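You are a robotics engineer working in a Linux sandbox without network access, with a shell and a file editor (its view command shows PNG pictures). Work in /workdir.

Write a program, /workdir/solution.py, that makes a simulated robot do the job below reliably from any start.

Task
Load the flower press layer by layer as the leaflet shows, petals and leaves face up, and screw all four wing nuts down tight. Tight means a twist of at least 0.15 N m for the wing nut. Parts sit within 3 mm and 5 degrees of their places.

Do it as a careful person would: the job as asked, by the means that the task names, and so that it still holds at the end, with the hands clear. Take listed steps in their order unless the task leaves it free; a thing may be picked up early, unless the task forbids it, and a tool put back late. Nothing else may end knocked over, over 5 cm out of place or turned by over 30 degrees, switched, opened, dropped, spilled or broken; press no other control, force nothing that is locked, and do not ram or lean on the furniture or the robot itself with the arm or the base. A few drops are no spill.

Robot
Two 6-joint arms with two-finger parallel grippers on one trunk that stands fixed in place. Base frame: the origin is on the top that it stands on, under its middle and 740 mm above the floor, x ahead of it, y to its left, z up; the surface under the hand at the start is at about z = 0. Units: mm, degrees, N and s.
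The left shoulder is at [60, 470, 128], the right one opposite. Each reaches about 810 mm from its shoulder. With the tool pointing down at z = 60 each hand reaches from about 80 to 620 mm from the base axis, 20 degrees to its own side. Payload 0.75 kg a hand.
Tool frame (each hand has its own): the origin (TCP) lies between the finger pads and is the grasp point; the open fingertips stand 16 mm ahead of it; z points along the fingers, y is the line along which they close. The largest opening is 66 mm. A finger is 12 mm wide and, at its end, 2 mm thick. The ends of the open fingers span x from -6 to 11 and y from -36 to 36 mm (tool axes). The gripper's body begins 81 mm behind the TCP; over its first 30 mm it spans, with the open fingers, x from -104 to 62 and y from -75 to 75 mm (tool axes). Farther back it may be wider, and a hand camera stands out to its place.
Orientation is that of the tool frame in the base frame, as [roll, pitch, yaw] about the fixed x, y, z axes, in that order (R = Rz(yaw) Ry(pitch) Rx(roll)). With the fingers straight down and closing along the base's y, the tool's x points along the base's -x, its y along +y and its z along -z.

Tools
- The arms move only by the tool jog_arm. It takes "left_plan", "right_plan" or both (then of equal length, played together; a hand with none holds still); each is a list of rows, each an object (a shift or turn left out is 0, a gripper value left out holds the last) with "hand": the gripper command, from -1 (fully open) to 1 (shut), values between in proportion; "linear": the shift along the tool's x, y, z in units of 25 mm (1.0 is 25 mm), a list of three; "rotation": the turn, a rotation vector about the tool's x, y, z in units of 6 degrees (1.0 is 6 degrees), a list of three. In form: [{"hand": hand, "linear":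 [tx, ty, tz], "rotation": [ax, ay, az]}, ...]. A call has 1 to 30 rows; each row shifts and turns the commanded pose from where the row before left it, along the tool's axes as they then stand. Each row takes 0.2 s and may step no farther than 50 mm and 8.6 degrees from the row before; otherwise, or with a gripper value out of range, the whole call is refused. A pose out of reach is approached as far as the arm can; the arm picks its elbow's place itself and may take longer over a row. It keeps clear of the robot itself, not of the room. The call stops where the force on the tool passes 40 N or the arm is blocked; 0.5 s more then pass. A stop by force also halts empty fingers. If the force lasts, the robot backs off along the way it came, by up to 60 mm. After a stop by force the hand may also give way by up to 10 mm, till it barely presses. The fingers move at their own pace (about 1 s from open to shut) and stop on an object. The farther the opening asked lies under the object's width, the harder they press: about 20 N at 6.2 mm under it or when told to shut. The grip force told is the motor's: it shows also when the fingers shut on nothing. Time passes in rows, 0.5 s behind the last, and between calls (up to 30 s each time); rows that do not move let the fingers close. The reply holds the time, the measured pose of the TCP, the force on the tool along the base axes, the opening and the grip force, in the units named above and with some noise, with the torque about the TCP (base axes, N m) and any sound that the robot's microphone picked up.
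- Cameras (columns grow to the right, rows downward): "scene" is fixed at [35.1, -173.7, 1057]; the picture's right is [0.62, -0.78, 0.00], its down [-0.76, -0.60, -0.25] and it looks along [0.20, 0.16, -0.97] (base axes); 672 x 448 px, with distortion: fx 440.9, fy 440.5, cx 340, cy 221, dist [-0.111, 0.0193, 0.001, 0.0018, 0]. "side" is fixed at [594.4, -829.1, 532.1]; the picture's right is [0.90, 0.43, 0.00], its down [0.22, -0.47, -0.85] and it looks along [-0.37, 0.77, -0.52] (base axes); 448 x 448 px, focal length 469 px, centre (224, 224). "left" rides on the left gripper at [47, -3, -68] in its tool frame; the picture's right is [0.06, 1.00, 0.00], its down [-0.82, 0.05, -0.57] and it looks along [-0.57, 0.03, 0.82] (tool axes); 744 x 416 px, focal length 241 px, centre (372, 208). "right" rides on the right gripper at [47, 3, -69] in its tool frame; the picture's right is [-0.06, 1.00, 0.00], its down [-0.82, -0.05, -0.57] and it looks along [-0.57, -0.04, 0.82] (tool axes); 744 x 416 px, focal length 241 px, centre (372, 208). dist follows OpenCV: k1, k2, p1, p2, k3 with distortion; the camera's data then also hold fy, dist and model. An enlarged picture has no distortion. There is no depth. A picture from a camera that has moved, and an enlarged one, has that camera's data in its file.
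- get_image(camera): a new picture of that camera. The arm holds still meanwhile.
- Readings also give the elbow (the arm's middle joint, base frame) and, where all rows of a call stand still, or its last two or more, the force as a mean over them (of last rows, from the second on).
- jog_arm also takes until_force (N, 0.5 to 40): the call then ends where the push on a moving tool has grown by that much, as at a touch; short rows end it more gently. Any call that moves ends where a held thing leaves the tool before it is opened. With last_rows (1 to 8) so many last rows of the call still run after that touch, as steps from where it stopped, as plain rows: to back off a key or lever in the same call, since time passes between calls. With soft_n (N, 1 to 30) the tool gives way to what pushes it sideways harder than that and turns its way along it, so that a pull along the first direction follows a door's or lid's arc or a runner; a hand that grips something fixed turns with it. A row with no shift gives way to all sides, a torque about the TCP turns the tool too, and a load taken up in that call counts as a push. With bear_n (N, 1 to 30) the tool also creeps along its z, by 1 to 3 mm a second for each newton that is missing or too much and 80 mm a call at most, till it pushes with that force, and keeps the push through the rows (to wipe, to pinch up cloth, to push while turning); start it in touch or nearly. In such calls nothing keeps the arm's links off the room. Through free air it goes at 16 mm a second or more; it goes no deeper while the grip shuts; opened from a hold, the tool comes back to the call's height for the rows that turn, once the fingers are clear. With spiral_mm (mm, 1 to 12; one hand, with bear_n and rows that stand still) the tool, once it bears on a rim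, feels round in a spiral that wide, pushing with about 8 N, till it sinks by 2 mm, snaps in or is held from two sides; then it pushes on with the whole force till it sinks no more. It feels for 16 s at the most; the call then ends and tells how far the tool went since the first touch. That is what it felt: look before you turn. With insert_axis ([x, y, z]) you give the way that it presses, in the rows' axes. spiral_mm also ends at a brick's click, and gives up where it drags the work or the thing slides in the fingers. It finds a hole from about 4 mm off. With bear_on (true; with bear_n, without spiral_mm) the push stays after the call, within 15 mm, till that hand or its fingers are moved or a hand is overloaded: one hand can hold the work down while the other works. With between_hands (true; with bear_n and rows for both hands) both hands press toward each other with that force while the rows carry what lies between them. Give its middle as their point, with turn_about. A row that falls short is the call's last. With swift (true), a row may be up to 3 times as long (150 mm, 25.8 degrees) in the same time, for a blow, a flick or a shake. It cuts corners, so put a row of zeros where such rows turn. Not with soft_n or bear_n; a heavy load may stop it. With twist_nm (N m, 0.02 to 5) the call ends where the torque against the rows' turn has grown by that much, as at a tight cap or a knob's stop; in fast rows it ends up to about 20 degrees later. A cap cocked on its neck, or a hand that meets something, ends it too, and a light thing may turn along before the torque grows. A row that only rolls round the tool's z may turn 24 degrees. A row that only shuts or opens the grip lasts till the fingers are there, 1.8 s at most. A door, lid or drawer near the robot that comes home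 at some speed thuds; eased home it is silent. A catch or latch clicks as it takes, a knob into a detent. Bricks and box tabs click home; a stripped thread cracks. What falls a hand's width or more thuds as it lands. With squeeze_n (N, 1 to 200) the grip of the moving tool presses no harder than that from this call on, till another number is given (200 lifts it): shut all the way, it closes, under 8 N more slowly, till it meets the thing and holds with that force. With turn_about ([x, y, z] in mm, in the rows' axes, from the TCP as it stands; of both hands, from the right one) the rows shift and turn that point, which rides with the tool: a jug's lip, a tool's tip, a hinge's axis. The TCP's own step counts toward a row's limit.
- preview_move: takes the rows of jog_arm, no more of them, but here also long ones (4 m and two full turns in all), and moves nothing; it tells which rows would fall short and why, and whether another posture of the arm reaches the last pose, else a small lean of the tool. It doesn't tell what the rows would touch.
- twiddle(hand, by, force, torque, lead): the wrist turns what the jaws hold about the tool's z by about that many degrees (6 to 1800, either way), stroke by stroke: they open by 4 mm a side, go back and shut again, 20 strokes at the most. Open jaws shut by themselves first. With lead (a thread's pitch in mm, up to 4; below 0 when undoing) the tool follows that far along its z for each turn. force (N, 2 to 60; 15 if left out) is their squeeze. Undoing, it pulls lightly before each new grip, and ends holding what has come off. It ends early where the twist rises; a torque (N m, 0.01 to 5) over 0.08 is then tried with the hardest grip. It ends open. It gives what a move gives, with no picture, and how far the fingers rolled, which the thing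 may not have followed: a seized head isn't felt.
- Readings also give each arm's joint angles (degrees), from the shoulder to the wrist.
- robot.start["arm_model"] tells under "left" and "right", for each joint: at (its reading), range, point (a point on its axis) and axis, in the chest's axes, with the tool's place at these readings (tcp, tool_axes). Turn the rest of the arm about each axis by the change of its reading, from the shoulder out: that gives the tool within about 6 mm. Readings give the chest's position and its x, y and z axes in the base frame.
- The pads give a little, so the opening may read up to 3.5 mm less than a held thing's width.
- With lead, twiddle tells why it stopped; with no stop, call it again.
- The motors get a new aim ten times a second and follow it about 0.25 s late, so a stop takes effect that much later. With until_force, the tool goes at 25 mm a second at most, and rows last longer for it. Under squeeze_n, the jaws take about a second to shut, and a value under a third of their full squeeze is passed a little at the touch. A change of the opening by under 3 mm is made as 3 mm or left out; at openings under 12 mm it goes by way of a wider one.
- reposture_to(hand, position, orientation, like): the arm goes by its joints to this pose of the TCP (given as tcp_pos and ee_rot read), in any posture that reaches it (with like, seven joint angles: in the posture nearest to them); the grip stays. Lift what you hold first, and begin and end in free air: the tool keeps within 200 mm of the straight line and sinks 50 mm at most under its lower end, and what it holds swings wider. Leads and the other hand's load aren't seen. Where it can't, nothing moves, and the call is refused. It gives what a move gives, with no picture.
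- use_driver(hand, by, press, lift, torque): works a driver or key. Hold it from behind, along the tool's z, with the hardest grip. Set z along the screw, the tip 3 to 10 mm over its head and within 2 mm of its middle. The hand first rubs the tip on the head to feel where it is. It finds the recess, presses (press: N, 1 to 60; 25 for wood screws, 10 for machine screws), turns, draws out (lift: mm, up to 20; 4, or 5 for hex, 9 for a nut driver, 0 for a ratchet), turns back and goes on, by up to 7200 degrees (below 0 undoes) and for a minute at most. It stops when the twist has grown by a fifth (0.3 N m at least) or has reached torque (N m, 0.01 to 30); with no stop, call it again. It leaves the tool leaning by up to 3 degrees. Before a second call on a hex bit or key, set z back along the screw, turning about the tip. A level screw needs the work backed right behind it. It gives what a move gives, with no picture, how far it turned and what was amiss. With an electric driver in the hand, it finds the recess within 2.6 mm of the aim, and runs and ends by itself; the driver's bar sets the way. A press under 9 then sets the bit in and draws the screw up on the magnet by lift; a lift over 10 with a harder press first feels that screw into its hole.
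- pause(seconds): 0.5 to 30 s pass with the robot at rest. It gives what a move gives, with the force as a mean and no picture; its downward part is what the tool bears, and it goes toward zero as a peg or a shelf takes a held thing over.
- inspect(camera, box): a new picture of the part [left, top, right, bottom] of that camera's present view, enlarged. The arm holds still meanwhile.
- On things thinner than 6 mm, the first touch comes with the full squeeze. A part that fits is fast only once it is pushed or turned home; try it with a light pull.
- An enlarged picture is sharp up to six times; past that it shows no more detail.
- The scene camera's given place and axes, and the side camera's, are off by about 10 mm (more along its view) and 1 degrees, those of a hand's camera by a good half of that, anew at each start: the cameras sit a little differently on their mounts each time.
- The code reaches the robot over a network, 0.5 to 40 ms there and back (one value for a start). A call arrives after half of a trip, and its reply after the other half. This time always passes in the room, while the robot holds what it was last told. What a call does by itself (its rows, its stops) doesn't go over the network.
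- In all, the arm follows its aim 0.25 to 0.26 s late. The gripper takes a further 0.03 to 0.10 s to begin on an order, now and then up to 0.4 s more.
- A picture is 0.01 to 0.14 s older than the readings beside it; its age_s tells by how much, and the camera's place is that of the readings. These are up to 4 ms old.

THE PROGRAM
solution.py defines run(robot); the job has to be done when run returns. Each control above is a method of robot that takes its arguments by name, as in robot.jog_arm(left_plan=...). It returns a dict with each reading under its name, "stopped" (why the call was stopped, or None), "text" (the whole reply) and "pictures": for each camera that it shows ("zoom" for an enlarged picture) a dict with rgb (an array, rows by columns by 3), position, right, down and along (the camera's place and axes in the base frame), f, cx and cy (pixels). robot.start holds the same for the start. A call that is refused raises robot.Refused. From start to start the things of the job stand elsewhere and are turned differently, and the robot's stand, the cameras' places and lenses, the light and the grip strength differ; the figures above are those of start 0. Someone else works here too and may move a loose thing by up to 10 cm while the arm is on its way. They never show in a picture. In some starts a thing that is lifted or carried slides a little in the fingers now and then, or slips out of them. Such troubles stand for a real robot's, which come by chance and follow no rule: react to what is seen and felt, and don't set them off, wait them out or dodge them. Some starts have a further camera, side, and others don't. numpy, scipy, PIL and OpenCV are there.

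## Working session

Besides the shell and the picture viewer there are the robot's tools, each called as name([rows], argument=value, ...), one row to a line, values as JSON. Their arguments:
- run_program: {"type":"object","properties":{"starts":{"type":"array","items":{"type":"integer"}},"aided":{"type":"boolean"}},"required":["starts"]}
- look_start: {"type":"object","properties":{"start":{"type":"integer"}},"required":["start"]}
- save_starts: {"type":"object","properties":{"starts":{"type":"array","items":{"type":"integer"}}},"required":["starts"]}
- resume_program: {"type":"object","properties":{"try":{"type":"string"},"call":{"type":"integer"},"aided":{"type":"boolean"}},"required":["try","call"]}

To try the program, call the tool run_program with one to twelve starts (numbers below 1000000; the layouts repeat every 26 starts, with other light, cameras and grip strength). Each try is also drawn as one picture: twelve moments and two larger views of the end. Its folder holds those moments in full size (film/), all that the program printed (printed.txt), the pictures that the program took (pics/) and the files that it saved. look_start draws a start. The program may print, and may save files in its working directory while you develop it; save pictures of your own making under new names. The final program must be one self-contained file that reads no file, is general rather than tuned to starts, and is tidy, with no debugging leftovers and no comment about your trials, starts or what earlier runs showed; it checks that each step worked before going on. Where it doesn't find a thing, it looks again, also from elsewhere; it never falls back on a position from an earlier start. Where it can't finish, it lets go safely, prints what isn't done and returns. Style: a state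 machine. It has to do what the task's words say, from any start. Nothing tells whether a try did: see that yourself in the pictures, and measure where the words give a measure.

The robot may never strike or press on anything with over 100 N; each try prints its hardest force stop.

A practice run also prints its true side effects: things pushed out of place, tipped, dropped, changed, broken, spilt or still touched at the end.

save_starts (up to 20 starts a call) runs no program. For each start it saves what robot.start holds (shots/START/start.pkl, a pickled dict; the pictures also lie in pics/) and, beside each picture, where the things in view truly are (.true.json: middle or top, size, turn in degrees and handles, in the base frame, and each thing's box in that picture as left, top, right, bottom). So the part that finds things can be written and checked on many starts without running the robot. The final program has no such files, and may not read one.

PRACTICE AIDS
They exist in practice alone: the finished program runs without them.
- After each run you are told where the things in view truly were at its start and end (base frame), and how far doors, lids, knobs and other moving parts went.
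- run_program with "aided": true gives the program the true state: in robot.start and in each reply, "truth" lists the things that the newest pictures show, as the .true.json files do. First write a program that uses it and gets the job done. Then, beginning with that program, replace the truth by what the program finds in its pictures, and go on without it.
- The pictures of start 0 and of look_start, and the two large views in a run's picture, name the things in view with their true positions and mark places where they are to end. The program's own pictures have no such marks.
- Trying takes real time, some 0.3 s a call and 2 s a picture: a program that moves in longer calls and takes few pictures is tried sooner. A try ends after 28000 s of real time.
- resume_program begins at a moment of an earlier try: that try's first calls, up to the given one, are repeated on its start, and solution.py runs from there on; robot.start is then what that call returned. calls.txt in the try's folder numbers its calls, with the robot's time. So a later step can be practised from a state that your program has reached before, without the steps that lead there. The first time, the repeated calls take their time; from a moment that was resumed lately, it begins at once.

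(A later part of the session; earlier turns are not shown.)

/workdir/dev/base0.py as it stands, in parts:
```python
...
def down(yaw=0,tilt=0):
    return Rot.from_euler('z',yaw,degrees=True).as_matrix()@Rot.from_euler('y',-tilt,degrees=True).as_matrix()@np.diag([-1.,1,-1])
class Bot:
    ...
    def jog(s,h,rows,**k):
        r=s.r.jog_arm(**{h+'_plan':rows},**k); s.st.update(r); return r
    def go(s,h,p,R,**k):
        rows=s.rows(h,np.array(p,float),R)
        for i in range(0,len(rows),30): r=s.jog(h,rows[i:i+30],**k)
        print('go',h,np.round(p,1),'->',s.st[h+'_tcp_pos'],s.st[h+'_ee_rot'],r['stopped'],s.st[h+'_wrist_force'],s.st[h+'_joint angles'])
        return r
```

```bash
cd /workdir/runs/004_start0; ls . pics film; head -c 5000 printed.txt | cut -c1-600; cat calls.txt | cut -c1-200
```

```text
.:
calls.txt
film
film.png
pics
printed.txt
solution.py

film:
00_0s.png
01_0s.png
02_7s.png
03_7s.png
04_7s.png
05_7s.png
06_12s.png
07_12s.png
08_12s.png
09_12s.png
10_13s.png
11_13s.png

pics:
000_left.json
000_left.png
000_right.json
000_right.png
000_scene.json
000_scene.png
000_side.json
000_side.png
003_right.json
003_right.png
004_zoom.json
004_zoom.png
005_zoom.json
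005_zoom.png
006_zoom.json
006_zoom.png
007_zoom.json
007_zoom.png
008_zoom.json
008_zoom.png
012_right.json
012_right.png
013_zoom.json
013_zoom.png
015_zoom.json
015_zoom.png
019_right.json
019_right.png
020_zoom.json
020_zoom.png
021_zoom.json
021_zoom.png
022_zoom.json
022_zoom.png
023_zoom.json
023_zoom.png
024_zoom.json
024_zoom.png
025_zoom.json
025_zoom.png
/workdir/runs/004_start0 ['.link', 'solution.py', 'printed.txt', 'pics']
['Refused', 'start']
[{'name': 'press base', 'centre': [299.0, -99.0, 37.0], 'size': [152.0, 84.0, 73.0], 'yaw': -4.0, 'tilt': 0, 'foot_top_z': [0.0, 73.0]}, {'name': 'press card', 'centre': [181.0, 56.0, 18.0], 'size': [146.0, 60.0, 3.0], 'yaw': 9.0, 'tilt': 0, 'foot_top_z': [16.0, 19.0]}, {'name': 'blotter', 'centre': [338.0, 177.0, 17.0], 'size': [146.0, 60.0, 2.0], 'yaw': 9.0, 'tilt': 0, 'foot_top_z': [16.0, 18.0]}, {'name': 'press card', 'centre': [165.0, 144.0, 18.0], 'size': [146.0, 60.0, 3.0], 'yaw': 11.0, 'tilt': 0, 'foot_top_z': [16.0, 19.0]}, {'name': 'blotter', 'centre': [305.0, 354.0, 17.0], 'size': [
go left [300 330 300] -> [303.0, 329.7, 298.1] [-179.1, 0.2, -179.8] None [6.0, -3.6, 3.7] [29.5, -14.0, 0.0, 91.6, 0.7, 101.8, 29.8]
1.0418915748596191
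t: 2.6
left_tcp_pos: [303.0, 329.7, 298.1]
left_ee_rot: [-179.1, 0.2, -179.8]
left_wrist_force: [6.0, -3.6, 3.7]
left_torque: [-0.08, -0.21, 0.05]
left_finger_gap: 66.0
left_grip_force: 0.0
left_joint angles: [29.5, -14.0, 0.0, 91.6, 0.7, 101.8, 29.8]
left_elbow: [47.0, 476.9, 433.9]
right_tcp_pos: [302.7, -181.1, 255.0]
right_ee_rot: [-179.3, -0.4, -179.8]
right_wrist_force: [0.3, 0.4, 0.1]
right_torque: [0.04, 0.08, 0.02]
right_finger_gap: 66.0
right_grip_force: 0.0
right_joint angles: [50.0, 4.3, 0.0, 79.6, -0.1, 97.0, 49.7]
right_elbow: [113.1, -407.0, 423.1]
left joints allow a turn about the tool's z of: [200.0, -140.0]
chest position: [0.1, 0.1, 128.1]
chest axes: [[1.0, 0.0, 0.0], [0.0, 1.0, 0.0], [0.0, 0.0, 1.0]]
dict_keys(['stopped', 'text', 't', 'left_tcp_pos', 'left_ee_rot', 'left_wrist_force', 'left_torque', 'left_finger_gap', 'left_grip_force', 'left_joint angles', 'left_elbow', 'right_tcp_pos', 'right_ee_rot', 'right_wrist_force', 'right_torque', 'right_finger_gap', 'right_grip_force', 'right_joint angles', 'right_elbow', "left joints allow a turn about the tool's z of", 'chest position', 'chest axes', 'truth', 'pictures']) dict_keys([])
go right [330 -30 250] -> [329.2, -31.8, 246.8] [-179.2, 34.4, -179.5] None [-3.7, -10.6, -4.2] [70.4, 22.1, 0.0, 62.5, -32.5, 84.1, 70.3]
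0.3677384853363037
taken
dict_keys(['stopped', 'text', 'taken', 'truth', 'pictures'])
1.60 times; it has an f, cx and cy of its own
{'position': array([251.2, -29.4, 276.3]), 'right': array([0.0483, 0.9986, 0.0234]), 'down': array([ 0.3472, -0.0388,  0.937 ]), 'along': array([ 0.9366, -0.0371, -0.3485]), 'f': 385.1, 'cx': 359.2, 'cy': 332.8, 'age_s': 0.038, 'rgb': (416, 744, 3)}
{'position': array([  35.1, -173.7, 1057. ]), 'right': array([ 0.6234, -0.7819,  0.    ]), 'down': array([-0.7568, -0.6034, -0.2512]), 'along': array([ 0.1964,  0.1566, -0.9679]), 'f': 1021.8, 'cx': 55.0, 'cy': 543.1, 'age_s': 0.097, 'rgb': (448, 672, 3)}
{'position': array([  35.1, -173.7, 1057. ]), 'right': array([ 0.6234, -0.7819,  0.    ]), 'down': array([-0.7568, -0.6034, -0.2512]), 'along': array([ 0.1964,  0.1566, -0.9679]), 'f': 1897.3, 'cx': 72.3, 'cy': 754.9, 'age_s': 0.117, 'rgb': (448, 672, 3)}
{'position': array([  35.1, -173.7, 1057. ]), 'right': array([ 0.6234, -0.7819,  0.    ]), 'down': array([-0.7568, -0.6034, -0.2512]), 'along': array([ 0.1964,  0.1566, -0.9679]), 'f': 2921.9, 'cx': -133.0, 'cy': -238.1, 'age_s': 0.08, 'rgb': (448, 672, 3)}
go right [ 210 -244  120] -> [210.6, -238.1, 120.3] [179.6, 0.8, -179.9] None [3.7, 5.7, 0.9] [57.3, -11.9, 0.0, 124.2, -0.5, 66.9, 57.3]
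go right [ 205 -244
1 2.6 s jog_arm
2 4.3 s jog_arm
3 4.3 s get_image
4 4.3 s inspect
5 4.3 s inspect
6 4.3 s inspect
7 4.4 s inspect
8 4.4 s inspect
9 6.9 s jog_arm
10 8.0 s jog_arm
11 8.0 s get_image
12 8.1 s inspect
13 9.2 s jog_arm
14 9.2 s inspect
15 10.5 s jog_arm
16 12.4 s jog_arm
17 12.4 s get_image
18 12.5 s inspect
19 12.5 s inspect
20 12.5 s inspect
21 12.5 s inspect
22 12.5 s inspect
23 12.6 s inspect
```

```bash
cd /workdir; cat > dev/m.py <<'E'
#!/usr/bin/env python3
"""montage: m.py out cols [scale] files..."""
import sys,numpy as np,cv2,os
out=sys.argv[1];cols=int(sys.argv[2]);sc=float(sys.argv[3]);fs=sys.argv[4:]
ims=[cv2.imread(f) for f in fs]
ims=[cv2.resize(i,None,fx=sc,fy=sc,interpolation=cv2.INTER_AREA if sc<1 else cv2.INTER_CUBIC) for i in ims]
H=max(i.shape[0] for i in ims);W=max(i.shape[1] for i in ims)
rows=(len(ims)+cols-1)//cols
M=np.zeros((H*rows,W*cols,3),np.uint8)
for k,(i,f) in enumerate(zip(ims,fs)):
    cv2.putText(i,os.path.basename(f)[:-4],(3,14),0,0.5,(0,0,255),1)
    M[k//cols*H:k//cols*H+i.shape[0],k%cols*W:k%cols*W+i.shape[1]]=i
cv2.imwrite(out,M)
E
cd runs/004_start0/pics; python3 /workdir/dev/m.py /workdir/v/a.png 2 1 004_zoom.png 005_zoom.png 006_zoom.png 007_zoom.png;  python3 /workdir/dev/m.py /workdir/v/b.png 2 1 012_right.png 013_zoom.png 015_zoom.png 019_right.png 020_zoom.png 008_zoom.png; python3 /workdir/dev/m.py /workdir/v/c.png 3 1 021_zoom.png 022_zoom.png 023_zoom.png 024_zoom.png 025_zoom.png
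```

```text
(no output)
```

View /workdir/v/a.png

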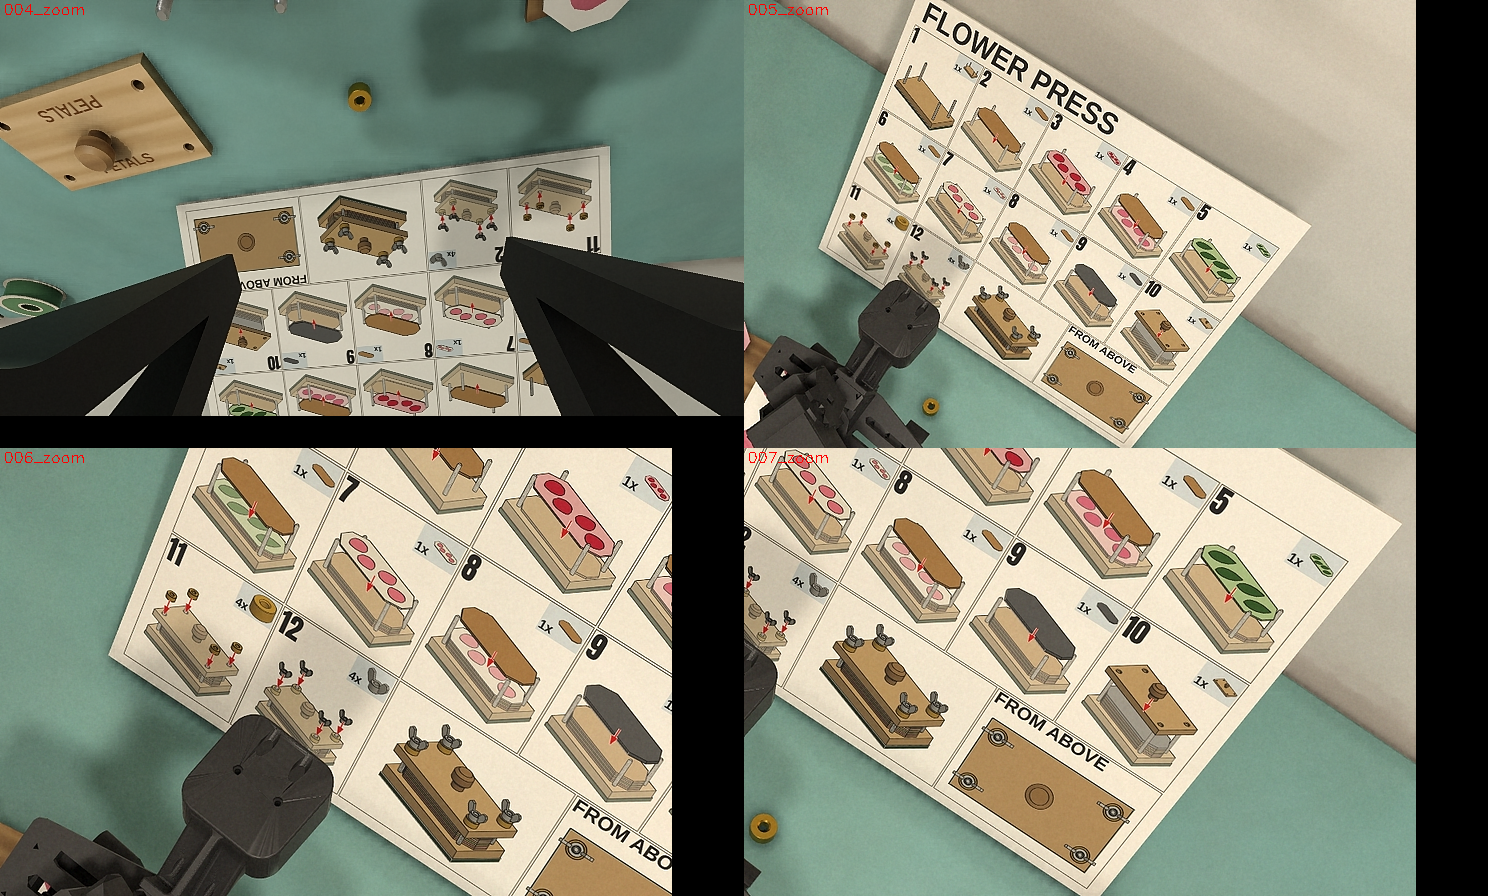

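View /workdir/v/b.png

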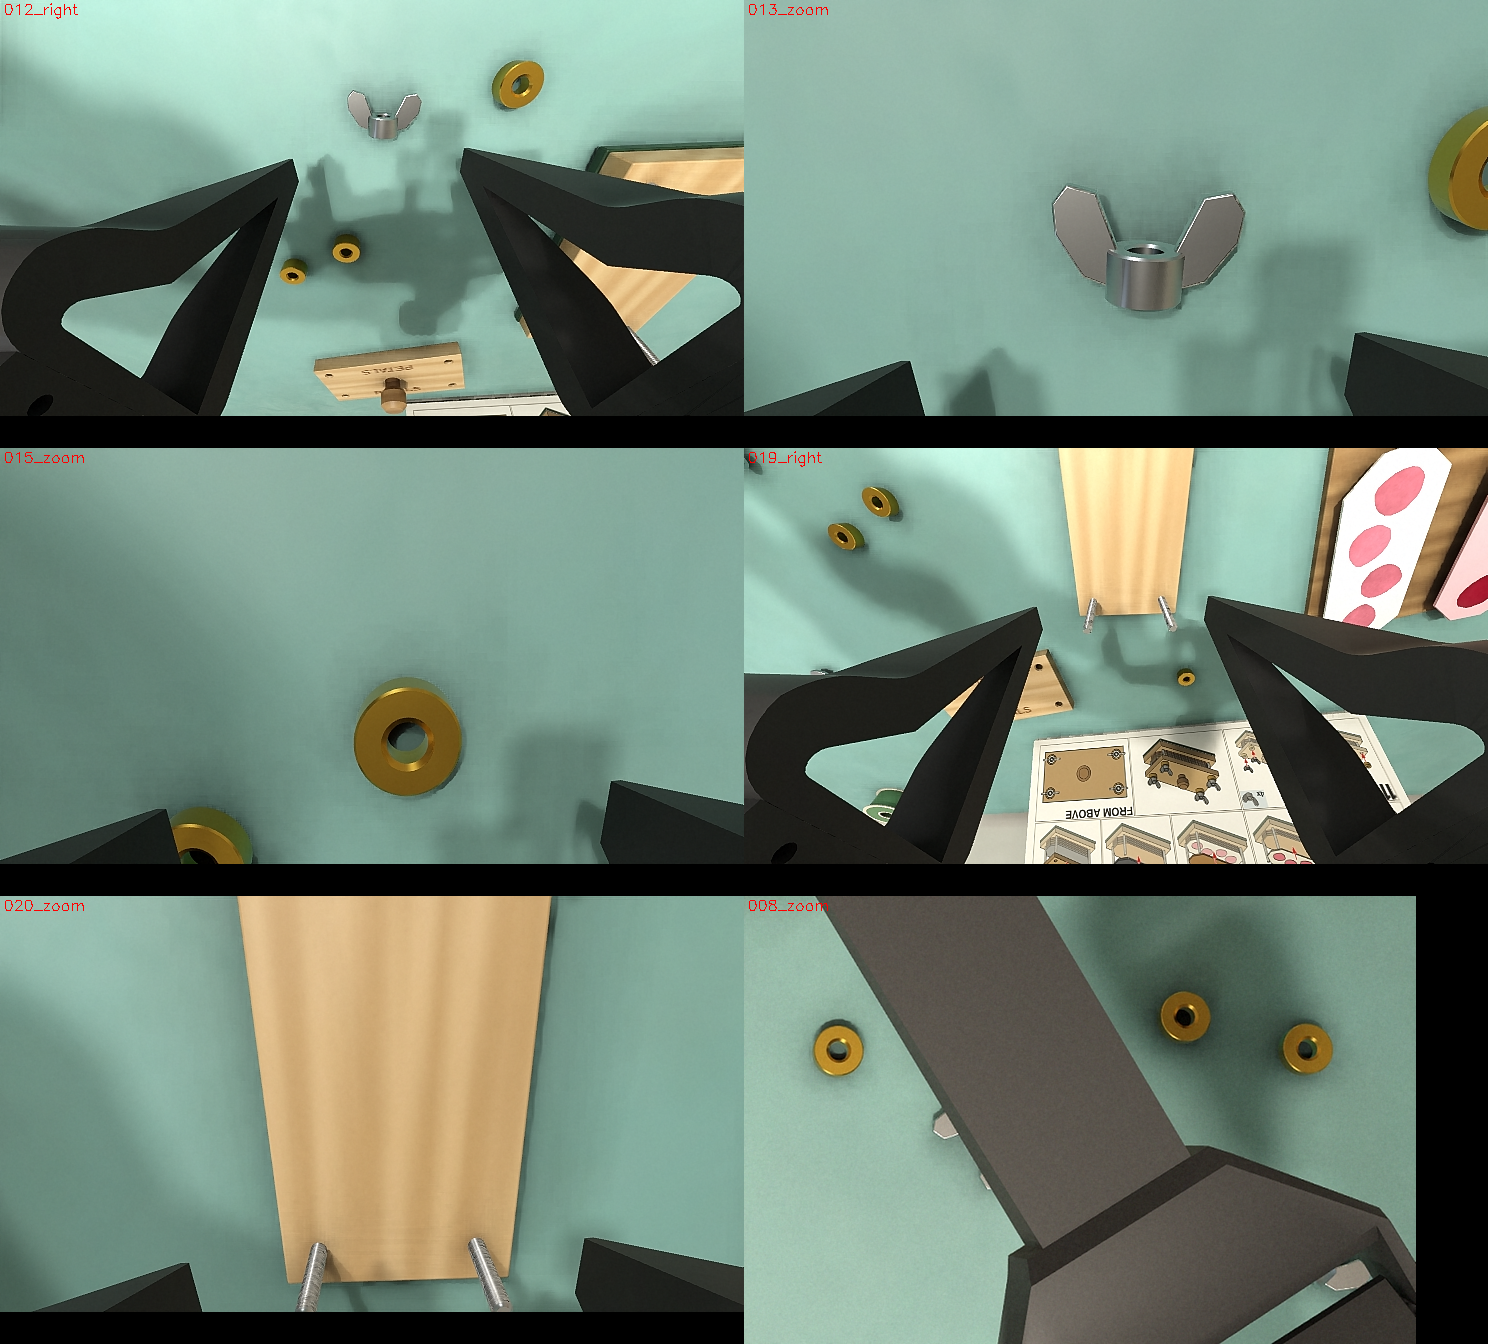

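View /workdir/v/c.png

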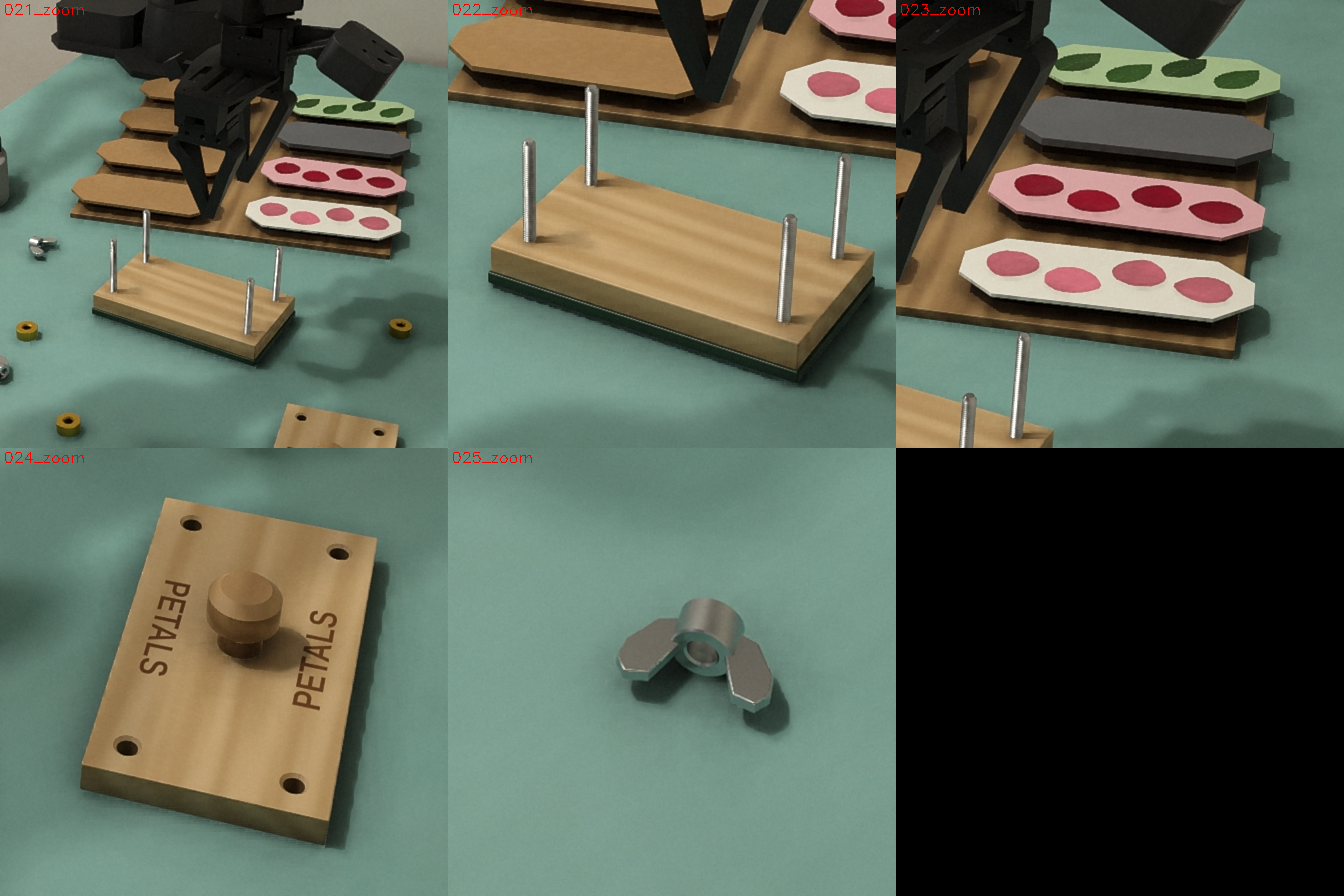

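```bash
cd /workdir; cat dev/base0.py > solution.py; cat >> solution.py <<'E'
def run(robot):
    b=Bot(robot)
    log=[]
    def show(tag,r):
        print(tag,r['t'],r['right_tcp_pos'],r['right_ee_rot'],r['right_wrist_force'],r['right_torque'],r['right_joint angles'],r['stopped'])
    b.go('right',[300,-181,180],down(0))
    for i in range(3): show('zero',b.jog('right',[{'hand':-1}]))
    show('pause',robot.pause(seconds=3))
    for ax,name in ((0,'x'),(1,'y'),(2,'z')):
        for sg in (1,-1):
            for i in range(10):
                l=[0,0,0]; l[ax]=sg*1.5/25
                show(name+str(sg),b.jog('right',[{'linear':l}]))
    for sg in (1,-1):
        for i in range(6):
            show('rz'+str(sg),b.jog('right',[{'rotation':[0,0,sg*0.5/6]}]))
    for sg in (1,-1):
        for i in range(6):
            show('ry'+str(sg),b.jog('right',[{'rotation':[0,sg*0.5/6,0]}]))
    print(robot.preview_move(right_plan=[{'linear':[0,0,4]},{'linear':[-30,0,0]}]))
E
```

```text
(no output)
```

run_program(starts=[0])

```text
start 0: the program ran to its end; ended at 67 s after 90 calls; force stops 0; side effects: none; picture: runs/005_start0/film.png
truly, at the start (base frame, mm): press base middle [299.0, -99.0, 37.0], turned -4.0 degrees; press card middle [181.0, 56.0, 18.0], turned 9.0 degrees; blotter middle [338.0, 177.0, 17.0], turned 9.0 degrees; press card middle [165.0, 144.0, 18.0], turned 11.0 degrees; blotter middle [305.0, 354.0, 17.0], turned 12.0 degrees; press card middle [148.0, 233.0, 18.0], turned 12.0 degrees; blotter middle [354.0, 88.0, 17.0], turned 12.0 degrees; press card middle [132.0, 321.0, 18.0], turned 9.0 degrees; press pad middle [321.0, 265.0, 19.0], turned 11.0 degrees; top board middle [465.0, -259.0, 19.0], turned -82.0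 degrees; collar middle [464.0, -47.0, 5.0], turned -123.0 degrees; collar middle [186.0, -185.0, 5.0], turned -80.0 degrees; collar middle [292.0, -318.0, 5.0], turned -16.0 degrees; collar middle [274.0, -276.0, 5.0], turned -7.0 degrees; wing nut middle [129.0, -61.0, 7.0], turned 88.0 degrees; wing nut middle [191.0, -244.0, 7.0], turned -99.0 degrees
truly, at the end (base frame, mm): press base middle [299.0, -99.0, 37.0], turned -4.0 degrees; press card middle [181.0, 56.0, 18.0], turned 9.0 degrees; blotter middle [338.0, 177.0, 17.0], turned 9.0 degrees; press card middle [165.0, 144.0, 18.0], turned 11.0 degrees; blotter middle [305.0, 354.0, 17.0], turned 12.0 degrees; press card middle [148.0, 233.0, 18.0], turned 12.0 degrees; blotter middle [354.0, 88.0, 17.0], turned 12.0 degrees; press card middle [132.0, 321.0, 18.0], turned 9.0 degrees; press pad middle [321.0, 265.0, 19.0], turned 11.0 degrees; top board middle [465.0, -259.0, 19.0], turned -82.0 degrees; collar middle [464.0, -47.0, 5.0], turned -123.0 degrees; collar middle [186.0, -185.0, 5.0], turned -80.0 degrees; collar middle [292.0, -318.0, 5.0], turned -16.0 degrees; collar middle [274.0, -276.0, 5.0], turned -7.0 degrees; wing nut middle [129.0, -61.0, 7.0], turned 88.0 degrees; wing nut middle [191.0, -244.0, 7.0], turned -99.0 degrees
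 [50.3, 4.4, 0.0, 94.8, 0.1, 81.7, 52.1] None
rz-1 57.2 [299.4, -181.1, 176.0] [-179.5, -0.5, 178.8] [3.9, 4.9, -1.6] [0.0, -0.11, -0.06] [50.3, 4.2, 0.0, 94.8, 0.1, 81.7, 51.4] None
rz-1 58.0 [299.2, -181.2, 176.2] [-179.4, -0.5, 179.1] [1.0, 2.0, -2.8] [0.12, -0.19, -0.03] [50.3, 4.2, 0.0, 94.8, 0.1, 81.8, 51.1] None
rz-1 58.7 [299.2, -181.1, 176.3] [-179.5, -0.6, -179.9] [-0.7, 0.2, -2.3] [0.05, -0.19, 0.01] [50.3, 4.2, 0.0, 94.8, 0.2, 81.8, 50.1] None
ry1 59.4 [299.2, -181.1, 176.5] [-179.5, -0.6, -179.9] [1.0, 0.5, -1.8] [0.03, -0.16, 0.03] [50.3, 4.2, 0.0, 94.8, 0.2, 81.8, 50.1] None
ry1 60.1 [298.9, -182.0, 177.3] [-179.7, -1.2, -179.8] [-2.9, -3.2, -3.7] [0.09, -0.19, 0.01] [50.0, 4.2, 0.0, 94.6, 0.7, 82.2, 49.7] None
ry1 60.8 [298.5, -181.5, 178.9] [-179.8, -1.3, -179.8] [-3.9, -4.1, -4.3] [0.07, -0.23, 0.01] [50.0, 4.2, 0.0, 94.3, 0.9, 82.5, 49.6] None
ry1 61.5 [298.5, -181.7, 181.1] [-179.7, -1.7, -179.7] [-6.0, -5.7, -3.4] [0.08, -0.19, 0.0] [49.8, 4.3, 0.0, 93.8, 1.1, 83.3, 49.3] None
ry1 62.3 [299.2, -182.5, 180.3] [-180.0, -2.3, 179.8] [-4.9, -5.2, -3.5] [0.1, -0.2, -0.04] [49.3, 4.4, 0.0, 93.8, 1.8, 83.4, 49.2] None
ry1 63.0 [298.4, -182.1, 180.4] [-179.8, -2.7, 179.8] [-5.5, -5.1, -2.8] [0.13, -0.23, -0.01] [49.3, 4.6, 0.0, 93.5, 2.0, 83.8, 49.2] None
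ry-1 63.7 [299.1, -181.8, 180.6] [-179.8, -2.7, 179.8] [-5.5, -5.9, -4.0] [0.12, -0.21, -0.01] [49.3, 4.8, 0.0, 93.3, 2.0, 83.9, 49.1] None
ry-1 64.4 [300.1, -181.1, 180.4] [-180.0, -2.4, 179.7] [1.3, 0.7, 0.3] [-0.11, 0.22, -0.02] [49.3, 4.8, 0.0, 93.3, 1.9, 83.6, 49.2] None
ry-1 65.2 [301.5, -180.9, 179.7] [-179.8, -1.8, 180.0] [5.2, 5.5, 1.9] [-0.11, 0.22, -0.03] [49.5, 4.8, 0.0, 93.4, 1.3, 83.2, 49.3] None
ry-1 66.0 [302.2, -181.1, 178.4] [-179.8, -1.6, 179.8] [5.6, 5.4, 2.2] [-0.03, 0.2, 0.01] [49.5, 4.8, 0.0, 93.7, 1.1, 82.8, 49.5] None
ry-1 66.7 [301.8, -180.4, 176.5] [-179.5, -0.9, 179.8] [5.7, 8.3, 1.5] [-0.07, 0.17, 0.0] [50.0, 4.8, 0.0, 94.0, 0.4, 82.3, 50.0] None
ry-1 67.4 [302.3, -180.7, 176.7] [-179.5, -0.5, 179.8] [7.1, 7.8, 1.9] [-0.09, 0.19, 0.0] [50.0, 4.6, 0.0, 94.2, 0.1, 82.0, 50.1] None
{'stopped': None, 'text': 'right hand would fall short: row 2 (row 2: joint 3 at its end (1 is at the shoulder); short by 481.0 mm and 0.0 degrees; no clear posture reaches the last pose from here)', 'right hand would fall short': 'row 2 (row 2: joint 3 at its end (1 is at the shoulder); short by 481.0 mm and 0.0 degrees; no clear posture reaches the last pose from here)', 'pictures': {}}
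```

```bash
cd /workdir; cat $(ls -d runs/* | tail -1)/printed.txt | cut -c1-900
```

```text
go right [ 300 -181  180] -> [300.9, -180.9, 181.6] [-179.6, -0.2, -179.8] None [4.5, 4.7, 2.1] [50.2, 4.1, 0.0, 93.8, 0.0, 82.5, 50.0]
zero 1.9 [300.9, -180.8, 181.2] [-179.6, -0.2, -179.8] [3.9, 4.3, 2.5] [-0.2, 0.07, 0.02] [50.2, 4.1, 0.0, 93.9, 0.0, 82.4, 50.0] None
zero 2.6 [300.8, -180.9, 181.1] [-179.6, -0.2, -179.8] [3.9, 5.0, 2.6] [-0.21, 0.05, 0.02] [50.2, 4.1, 0.0, 93.9, 0.0, 82.4, 50.0] None
zero 3.3 [300.7, -180.9, 181.1] [-179.6, -0.2, -179.8] [4.5, 4.8, 2.1] [-0.18, 0.06, 0.08] [50.2, 4.1, 0.0, 94.0, 0.0, 82.4, 50.0] None
pause 6.8 [300.5, -181.0, 181.1] [-179.6, -0.3, -179.7] [3.1, 3.6, 1.3] [-0.16, 0.04, 0.05] [50.3, 4.1, 0.0, 94.0, 0.0, 82.4, 50.0] None
x1 7.5 [299.7, -181.0, 179.6] [-179.6, -0.3, -179.8] [5.3, 5.7, 2.8] [-0.25, 0.08, 0.02] [50.3, 4.0, 0.0, 94.3, 0.0, 82.2, 50.1] None
x1 8.3 [299.6, -180.8, 179.6] [-179.6, -0.3, -179.8] [4.5, 4.4, 2.2] [-0.21, 0.09, 0.06] [50.4, 4.0, 0.0, 94.3, 0.0, 82.1, 50.1] None
x1 9.0 [298.1, -181.3, 177.9] [-179.4, -0.5, -179.8] [6.1, 6.6, 3.2] [-0.22, 0.07, 0.0] [50.5, 4.0, 0.0, 94.7, 0.0, 82.0, 50.2] None
x1 9.7 [296.0, -181.1, 177.1] [-179.3, -0.5, -179.8] [6.8, 7.6, 1.9] [-0.22, 0.09, 0.02] [50.7, 3.9, 0.0, 95.0, 0.0, 82.0, 50.5] None
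x1 10.4 [294.7, -180.6, 176.3] [-179.3, -0.5, -179.8] [6.1, 7.1, 3.5] [-0.14, 0.07, 0.02] [51.0, 3.8, 0.0, 95.3, 0.0, 81.8, 50.7] None
x1 11.1 [292.5, -180.6, 176.0] [-179.3, -0.5, -179.8] [6.0, 7.5, 1.6] [-0.17, 0.12, 0.03] [51.2, 3.6, 0.0, 95.6, 0.0, 81.7, 51.0] None
x1 11.9 [292.0, -180.5, 176.4] [-179.3, -0.5, -179.9] [6.7, 7.5, 1.8] [-0.17, 0.06, 0.04] [51.3, 3.5, 0.0, 95.7, 0.0, 81.7, 51.1] None
x1 12.6 [290.7, -180.9, 177.1] [-179.4, -0.5, -179.9] [6.8, 6.8, 0.8] [-0.13, 0.01, 0.01] [51.4, 3.3, 0.0, 95.9, 0.0, 81.7, 51.2] None
x1 13.3 [289.2, -181.3, 176.6] [-179.3, -0.5, -179.8] [6.0, 7.7, 1.8] [-0.19, 0.09, 0.01] [51.5, 3.1, 0.0, 96.2, 0.0, 81.7, 51.3] None
x1 14.0 [287.7, -180.2, 176.3] [-179.3, -0.5, -179.8] [6.7, 7.1, 1.6] [-0.17, 0.08, 0.01] [51.8, 3.0, 0.0, 96.2, 0.0, 81.6, 51.6] None
x-1 14.7 [287.6, -180.2, 176.4] [-179.3, -0.5, -179.8] [5.7, 5.0, -0.1] [-0.01, -0.03, 0.01] [51.9, 3.0, 0.0, 96.3, 0.0, 81.6, 51.6] None
x-1 15.4 [287.6, -180.3, 176.4] [-179.3, -0.5, -179.8] [0.1, -0.1, -1.8] [0.03, -0.07, 0.01] [51.8, 3.0, 0.0, 96.3, 0.0, 81.6, 51.6] None
x-1 16.2 [288.8, -181.6, 176.5] [-179.4, -0.5, -179.8] [-1.7, 0.0, -3.5] [0.06, -0.1, -0.03] [51.6, 3.0, 0.0, 96.3, 0.0, 81.6, 51.3] None
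x-1 16.9 [289.7, -181.7, 176.7] [-179.4, -0.5, -179.8] [-2.3, -2.7, -2.8] [0.0, -0.06, 0.01] [51.5, 3.0, 0.0, 96.2, 0.0, 81.6, 51.2] None
x-1 17.6 [292.0, -182.2, 178.9] [-179.6, -0.3, -179.8] [-4.1, -3.5, -4.7] [0.14, -0.18, 0.02] [51.1, 3.0, 0.0, 95.9, 0.0, 81.7, 50.9] None
x-1 18.3 [293.3, -182.4, 179.6] [-179.7, -0.2, -179.8] [-4.9, -5.2, -4.4] [0.14, -0.15, -0.03] [51.0, 3.0, 0.0, 95.7, 0.0, 81.7, 50.7] None
x-1 19.0 [294.9, -182.3, 180.6] [-179.9, -0.1, -179.8] [-5.6, -6.5, -3.3] [0.13, -0.18, -0.01] [50.8, 3.1, 0.0, 95.4, 0.0, 81.7, 50.5] None
x-1 19.8 [296.4, -181.9, 180.6] [-179.9, -0.1, -179.7] [-6.7, -6.4, -3.3] [0.13, -0.16, -0.02] [50.6, 3.3, 0.0, 95.1, 0.0, 81.8, 50.3] None
x-1 20.5 [297.8, -181.7, 180.5] [-179.9, -0.1, -179.7] [-5.7, -5.4, -3.5] [0.13, -0.13, -0.03] [50.5, 3.4, 0.0, 94.9, 0.0, 81.8, 50.1] None
x-1 21.2 [298.6, -181.9, 180.4] [-179.9, -0.1, -179.7] [-6.1, -5.5, -3.2] [0.14, -0.17, -0.01] [50.4, 3.5, 0.0, 94.8, 0.0, 81.8, 50.0] None
y1 21.9 [299.2, -181.4, 179.6] [-179.8, -0.2, -179.7] [-5.7, -7.1, -2.3] [-0.04, -0.04, 0.02] [50.4, 3.8, 0.0, 94.7, 0.0, 81.9, 50.0] None
y1 22.6 [299.5, -180.7, 179.8] [-179.8, -0.1, -179.7] [-4.1, -5.7, -2.3] [0.03, -0.09, 0.01] [50.4, 3.9, 0.0, 94.5, 0.0, 81.9, 50.0] None
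y1 23.4 [300.4, -179.0, 180.3] [-179.9, -0.1, -179.8] [-4.7, -6.7, -3.0] [0.17, -0.15, 0.02] [50.4, 4.2, 0.0, 94.1, 0.0, 81.9, 50.2] None
y1 24.1 [300.1, -176.7, 180.6] [-179.9, -0.1, -179.8] [-4.7, -7.1, -3.8] [0.15, -0.15, 0.03] [50.7, 4.5, 0.0, 93.7, 0.0, 82.0, 50.4] None
y1 24.8 [300.1, -176.6, 180.7] [-179.9, -0.1, -179.8] [-4.3, -6.4, -4.2] [0.1, -0.18, 0.05] [50.7, 4.5, 0.0, 93.7, 0.0, 82.0, 50.4] None
y1 25.5 [300.2, -174.5, 180.2] [-179.9, -0.1, -179.8] [-4.3, -5.9, -3.1] [0.14, -0.14, 0.0] [50.9, 4.8, 0.0, 93.3, 0.0, 82.1, 50.7] None
y1 26.2 [300.6, -172.9, 180.4] [-179.9, -0.1, -179.9] [-3.6, -6.6, -2.7] [0.11, -0.14, 0.03] [51.0, 5.0, 0.0, 92.9, 0.0, 82.2, 50.8] None
y1 26.9 [300.6, -172.2, 180.1] [-179.9, -0.1, -179.9] [-5.3, -6.0, -3.2] [0.14, -0.14, 0.04] [51.1, 5.2, 0.0, 92.8, 0.0, 82.2, 50.9] None
y1 27.7 [301.1, -170.2, 180.3] [-179.9, -0.1, -179.9] [-4.9, -6.4, -2.8] [0.11, -0.15, 0.01] [51.2, 5.5, 0.0, 92.4, 0.0, 82.3, 51.0] None
y1 28.4 [299.7, -168.5, 180.2] [-179.9, -0.1, -179.8] [-4.9, -6.4, -3.5] [0.13, -0.18, 0.03] [51.5, 5.6, 0.0, 92.2, 0.0, 82.3, 51.3] None
y-1 29.1 [299.7, -168.4, 180.3] [-179.9, -0.1, -179.8] [-3.5, -3.1, -1.9] [0.09, -0.09, -0.04] [51.5, 5.6, 0.0, 92.2, 0.0, 82.3, 51.3] None
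y-1 29.8 [299.9, -168.5, 180.3] [-179.9, -0.1, -179.8] [-2.1, -1.2, -0.8] [0.12, -0.13, 0.02] [51.5, 5.6, 0.0, 92.2, 0.0, 82.3, 51.2] None
y-1 30.5 [300.9, -169.1, 180.4] [-179.9, -0.1, -179.8] [1.4, 2.6, 2.6] [-0.09, 0.04, -0.03] [51.3, 5.6, 0.0, 92.2, 0.0, 82.3, 51.1] None
y-1 31.3 [301.5, -169.7, 180.3] [-179.9, -0.1, -179.8] [3.1, 4.5, 1.9] [-0.04, -0.03, -0.01] [51.2, 5.6, 0.0, 92.2, 0.1, 82.3, 50.9] None
y-1 32.0 [300.6, -171.9, 177.3] [-179.6, -0.4, -179.8] [4.5, 7.0, 1.9] [-0.11, 0.03, 0.0] [51.1, 5.6, 0.0, 92.8, 0.1, 82.2, 50.8] None
y-1 32.7 [301.2, -172.9, 176.5] [-179.4, -0.5, -179.8] [4.6, 7.9, 2.5] [-0.1, 0.03, 0.02] [50.9, 5.6, 0.0, 92.9, 0.1, 82.2, 50.6] None
y-1 33.4 [300.9, -174.2, 175.4] [-179.3, -0.6, -179.8] [6.1, 8.3, 2.3] [-0.21, 0.1, 0.0] [50.8, 5.5, 0.0, 93.3, 0.1, 82.2, 50.5] None
y-1 34.1 [300.9, -175.6, 176.3] [-179.4, -0.5, -179.8] [6.3, 7.5, 2.2] [-0.07, 0.04, -0.02] [50.7, 5.3, 0.0, 93.4, 0.1, 82.2, 50.4] None
y-1 34.9 [300.7, -176.8, 176.2] [-179.3, -0.6, -179.7] [5.6, 8.2, 1.1] [-0.1, 0.08, -0.02] [50.6, 5.1, 0.0, 93.6, 0.1, 82.2, 50.3] None
y-1 35.6 [300.2, -178.3, 176.4] [-179.3, -0.6, -179.7] [6.5, 8.4, 1.3] [-0.21, 0.15, -0.01] [50.5, 4.9, 0.0, 94.0, 0.1, 82.1, 50.2] None
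z1 36.3 [299.7, -179.0, 175.3] [-179.3, -0.6, -179.7] [5.6, 7.0, 2.5] [-0.16, 0.13, -0.02] [50.5, 4.7, 0.0, 94.4, 0.1, 81.9, 50.2] None
z1 37.0 [299.7, -179.0, 174.1] [-179.4, -0.5, -179.7] [6.0, 8.4, 1.8] [-0.15, 0.08, -0.02] [50.5, 4.7, 0.0, 94.6, 0.1, 81.6, 50.2] None
z1 37.7 [299.6, -179.3, 173.1] [-179.4, -0.5, -179.7] [5.4, 7.9, 3.1] [-0.18, 0.12, -0.01] [50.5, 4.6, 0.0, 94.9, 0.1, 81.3, 50.2] None
z1 38.5 [300.0, -178.9, 173.0] [-179.5, -0.4, -179.7] [4.6, 5.3, 3.0] [-0.19, 0.09, 0.02] [50.5, 4.6, 0.0, 94.9, 0.1, 81.1, 50.2] None
z1 39.2 [300.3, -178.7, 172.2] [-179.7, -0.3, -179.7] [4.5, 5.4, 1.9] [-0.19, 0.12, 0.01] [50.5, 4.6, 0.0, 95.1, 0.1, 80.8, 50.1] None
z1 39.9 [300.5, -178.5, 172.2] [-179.8, -0.2, -179.7] [3.5, 4.0, 3.1] [-0.18, 0.09, -0.02] [50.5, 4.6, 0.0, 95.1, 0.1, 80.6, 50.1] None
z1 40.6 [301.2, -178.8, 170.7] [-179.9, -0.2, -179.7] [3.7, 3.9, 2.8] [-0.18, 0.12, -0.02] [50.3, 4.6, 0.0, 95.3, 0.1, 80.3, 50.0] None
z1 41.3 [300.9, -179.5, 169.0] [-179.8, -0.2, -179.7] [4.1, 4.3, 2.5] [-0.2, 0.11, -0.01] [50.3, 4.6, 0.0, 95.7, 0.1, 80.0, 50.0] None
z1 42.0 [301.3, -179.3, 168.1] [-179.9, -0.1, -179.7] [2.8, 3.9, 2.8] [-0.16, 0.1, -0.01] [50.3, 4.6, 0.0, 95.9, 0.1, 79.7, 50.0] None
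z1 42.8 [300.9, -179.6, 166.3] [-179.9, -0.1, -179.7] [3.4, 4.3, 3.1] [-0.2, 0.14, -0.01] [50.3, 4.6, 0.0, 96.2, 0.1, 79.4, 50.0] None
z-1 43.5 [300.8, -179.6, 166.1] [-179.9, -0.1, -179.7] [3.2, 4.4, 2.0] [-0.03, 0.01, 0.02] [50.3, 4.6, 0.0, 96.2, 0.1, 79.4, 50.0] None
z-1 44.2 [300.4, -180.1, 166.1] [-179.8, -0.2, -179.7] [1.6, 2.5, -1.5] [0.15, -0.13, 0.02] [50.3, 4.6, 0.0, 96.2, 0.1, 79.5, 50.0] None
z-1 44.9 [299.9, -180.4, 166.3] [-179.6, -0.4, -179.7] [0.1, 0.3, -2.2] [0.12, -0.14, 0.06] [50.3, 4.6, 0.0, 96.2, 0.1, 79.8, 50.0] None
z-1 45.6 [299.5, -181.2, 166.6] [-179.5, -0.5, -179.7] [-1.3, -2.2, -3.0] [0.08, -0.15, -0.02] [50.3, 4.6, 0.0, 96.2, 0.1, 80.0, 50.0] None
z-1 46.4 [299.4, -181.4, 168.0] [-179.4, -0.6, -179.7] [-2.9, -1.0, -4.7] [0.15, -0.12, 0.01] [50.3, 4.6, 0.0, 95.9, 0.1, 80.4, 50.0] None
z-1 47.1 [299.8, -181.0, 169.6] [-179.4, -0.6, -179.7] [-1.9, -1.6, -4.6] [0.16, -0.16, -0.02] [50.3, 4.6, 0.0, 95.6, 0.1, 80.7, 50.0] None
z-1 47.8 [299.4, -181.4, 169.9] [-179.3, -0.7, -179.7] [0.0, -0.1, -4.3] [0.17, -0.17, 0.01] [50.3, 4.5, 0.0, 95.6, 0.1, 80.9, 50.0] None
z-1 48.5 [299.4, -181.3, 171.5] [-179.3, -0.7, -179.7] [-1.1, -1.0, -4.1] [0.12, -0.13, -0.01] [50.3, 4.5, 0.0, 95.3, 0.1, 81.2, 50.0] None
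z-1 49.2 [299.7, -181.1, 173.0] [-179.2, -0.7, -179.7] [0.3, -1.2, -4.5] [0.14, -0.14, 0.03] [50.3, 4.5, 0.0, 95.0, 0.1, 81.5, 50.0] None
z-1 50.0 [299.2, -181.6, 173.3] [-179.1, -0.8, -179.7] [0.3, 0.1, -4.6] [0.15, -0.17, 0.04] [50.3, 4.5, 0.0, 95.0, 0.1, 81.7, 50.0] None
rz1 50.7 [299.0, -181.4, 173.5] [-179.1, -0.8, -179.9] [0.2, -0.1, -4.7] [0.12, -0.16, 0.0] [50.3, 4.5, 0.0, 95.0, 0.1, 81.7, 50.1] None
rz1 51.4 [299.1, -181.3, 173.8] [-179.2, -0.7, 179.3] [1.2, 1.4, -2.8] [-0.04, -0.01, 0.04] [50.3, 4.5, 0.0, 94.9, 0.1, 81.7, 51.0] None
rz1 52.1 [299.1, -181.2, 174.0] [-179.2, -0.7, 178.8] [0.3, 1.0, -2.6] [-0.05, 0.02, 0.04] [50.3, 4.5, 0.0, 94.9, 0.1, 81.7, 51.5] None
rz1 52.8 [299.4, -181.3, 174.3] [-179.2, -0.7, 178.3] [0.2, 1.1, -3.1] [-0.03, 0.02, 0.02] [50.3, 4.5, 0.0, 94.9, 0.1, 81.7, 51.9] None
rz1 53.5 [299.4, -181.2, 174.5] [-179.2, -0.6, 177.8] [2.8, 2.7, -2.2] [-0.12, 0.04, -0.02] [50.3, 4.4, 0.0, 94.8, 0.1, 81.7, 52.4] None
rz1 54.3 [299.4, -181.2, 174.7] [-179.3, -0.6, 177.2] [2.6, 3.5, -1.0] [-0.12, 0.03, 0.02] [50.3, 4.4, 0.0, 94.8, 0.1, 81.7, 53.0] None
rz-1 55.0 [299.5, -181.2, 174.8] [-179.3, -0.6, 177.4] [2.4, 2.5, -2.0] [-0.11, 0.03, 0.0] [50.3, 4.4, 0.0, 94.8, 0.1, 81.7, 52.9] None
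rz-1 55.7 [299.5, -181.0, 175.1] [-179.3, -0.6, 177.7] [3.0, 3.3, -1.8] [-0.12, 0.08, -0.01] [50.3, 4.4, 0.0, 94.8, 0.1, 81.7, 52.6] None
rz-1 56.4 [299.5, -181.0, 175.3] [-179.3, -0.6, 178.2] [2.9, 3.9, -1.2] [-0.12, 0.03, -0.01] [50.3, 4.4, 0.0, 94.8, 0.1, 81.7, 52.1] None
rz-1 57.2 [299.4, -181.1, 176.0] [-179.5, -0.5, 178.8] [3.9, 4.9, -1.6] [0.0, -0.11, -0.06] [50.3, 4.2, 0.0, 94.8, 0.1, 81.7, 51.4] None
rz-1 58.0 [299.2, -181.2, 176.2] [-179.4, -0.5, 179.1] [1.0, 2.0, -2.8] [0.12, -0.19, -0.03] [50.3, 4.2, 0.0, 94.8, 0.1, 81.8, 51.1] None
rz-1 58.7 [299.2, -181.1, 176.3] [-179.5, -0.6, -179.9] [-0.7, 0.2, -2.3] [0.05, -0.19, 0.01] [50.3, 4.2, 0.0, 94.8, 0.2, 81.8, 50.1] None
ry1 59.4 [299.2, -181.1, 176.5] [-179.5, -0.6, -179.9] [1.0, 0.5, -1.8] [0.03, -0.16, 0.03] [50.3, 4.2, 0.0, 94.8, 0.2, 81.8, 50.1] None
ry1 60.1 [298.9, -182.0, 177.3] [-179.7, -1.2, -179.8] [-2.9, -3.2, -3.7] [0.09, -0.19, 0.01] [50.0, 4.2, 0.0, 94.6, 0.7, 82.2, 49.7] None
ry1 60.8 [298.5, -181.5, 178.9] [-179.8, -1.3, -179.8] [-3.9, -4.1, -4.3] [0.07, -0.23, 0.01] [50.0, 4.2, 0.0, 94.3, 0.9, 82.5, 49.6] None
ry1 61.5 [298.5, -181.7, 181.1] [-179.7, -1.7, -179.7] [-6.0, -5.7, -3.4] [0.08, -0.19, 0.0] [49.8, 4.3, 0.0, 93.8, 1.1, 83.3, 49.3] None
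ry1 62.3 [299.2, -182.5, 180.3] [-180.0, -2.3, 179.8] [-4.9, -5.2, -3.5] [0.1, -0.2, -0.04] [49.3, 4.4, 0.0, 93.8, 1.8, 83.4, 49.2] None
ry1 63.0 [298.4, -182.1, 180.4] [-179.8, -2.7, 179.8] [-5.5, -5.1, -2.8] [0.13, -0.23, -0.01] [49.3, 4.6, 0.0, 93.5, 2.0, 83.8, 49.2] None
ry-1 63.7 [299.1, -181.8, 180.6] [-179.8, -2.7, 179.8] [-5.5, -5.9, -4.0] [0.12, -0.21, -0.01] [49.3, 4.8, 0.0, 93.3, 2.0, 83.9, 49.1] None
ry-1 64.4 [300.1, -181.1, 180.4] [-180.0, -2.4, 179.7] [1.3, 0.7, 0.3] [-0.11, 0.22, -0.02] [49.3, 4.8, 0.0, 93.3, 1.9, 83.6, 49.2] None
ry-1 65.2 [301.5, -180.9, 179.7] [-179.8, -1.8, 180.0] [5.2, 5.5, 1.9] [-0.11, 0.22, -0.03] [49.5, 4.8, 0.0, 93.4, 1.3, 83.2, 49.3] None
ry-1 66.0 [302.2, -181.1, 178.4] [-179.8, -1.6, 179.8] [5.6, 5.4, 2.2] [-0.03, 0.2, 0.01] [49.5, 4.8, 0.0, 93.7, 1.1, 82.8, 49.5] None
ry-1 66.7 [301.8, -180.4, 176.5] [-179.5, -0.9, 179.8] [5.7, 8.3, 1.5] [-0.07, 0.17, 0.0] [50.0, 4.8, 0.0, 94.0, 0.4, 82.3, 50.0] None
ry-1 67.4 [302.3, -180.7, 176.7] [-179.5, -0.5, 179.8] [7.1, 7.8, 1.9] [-0.09, 0.19, 0.0] [50.0, 4.6, 0.0, 94.2, 0.1, 82.0, 50.1] None
{'stopped': None, 'text': 'right hand would fall short: row 2 (row 2: joint 3 at its end (1 is at the shoulder); short by 481.0 mm and 0.0 degrees; no clear posture reaches the last pose from here)', 'right hand would fall short': 'row 2 (row 2: joint 3 at its end (1 is at the shoulder); short by 481.0 mm and 0.0 degrees; no clear posture reaches the last pose from here)', 'pictures': {}}
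```

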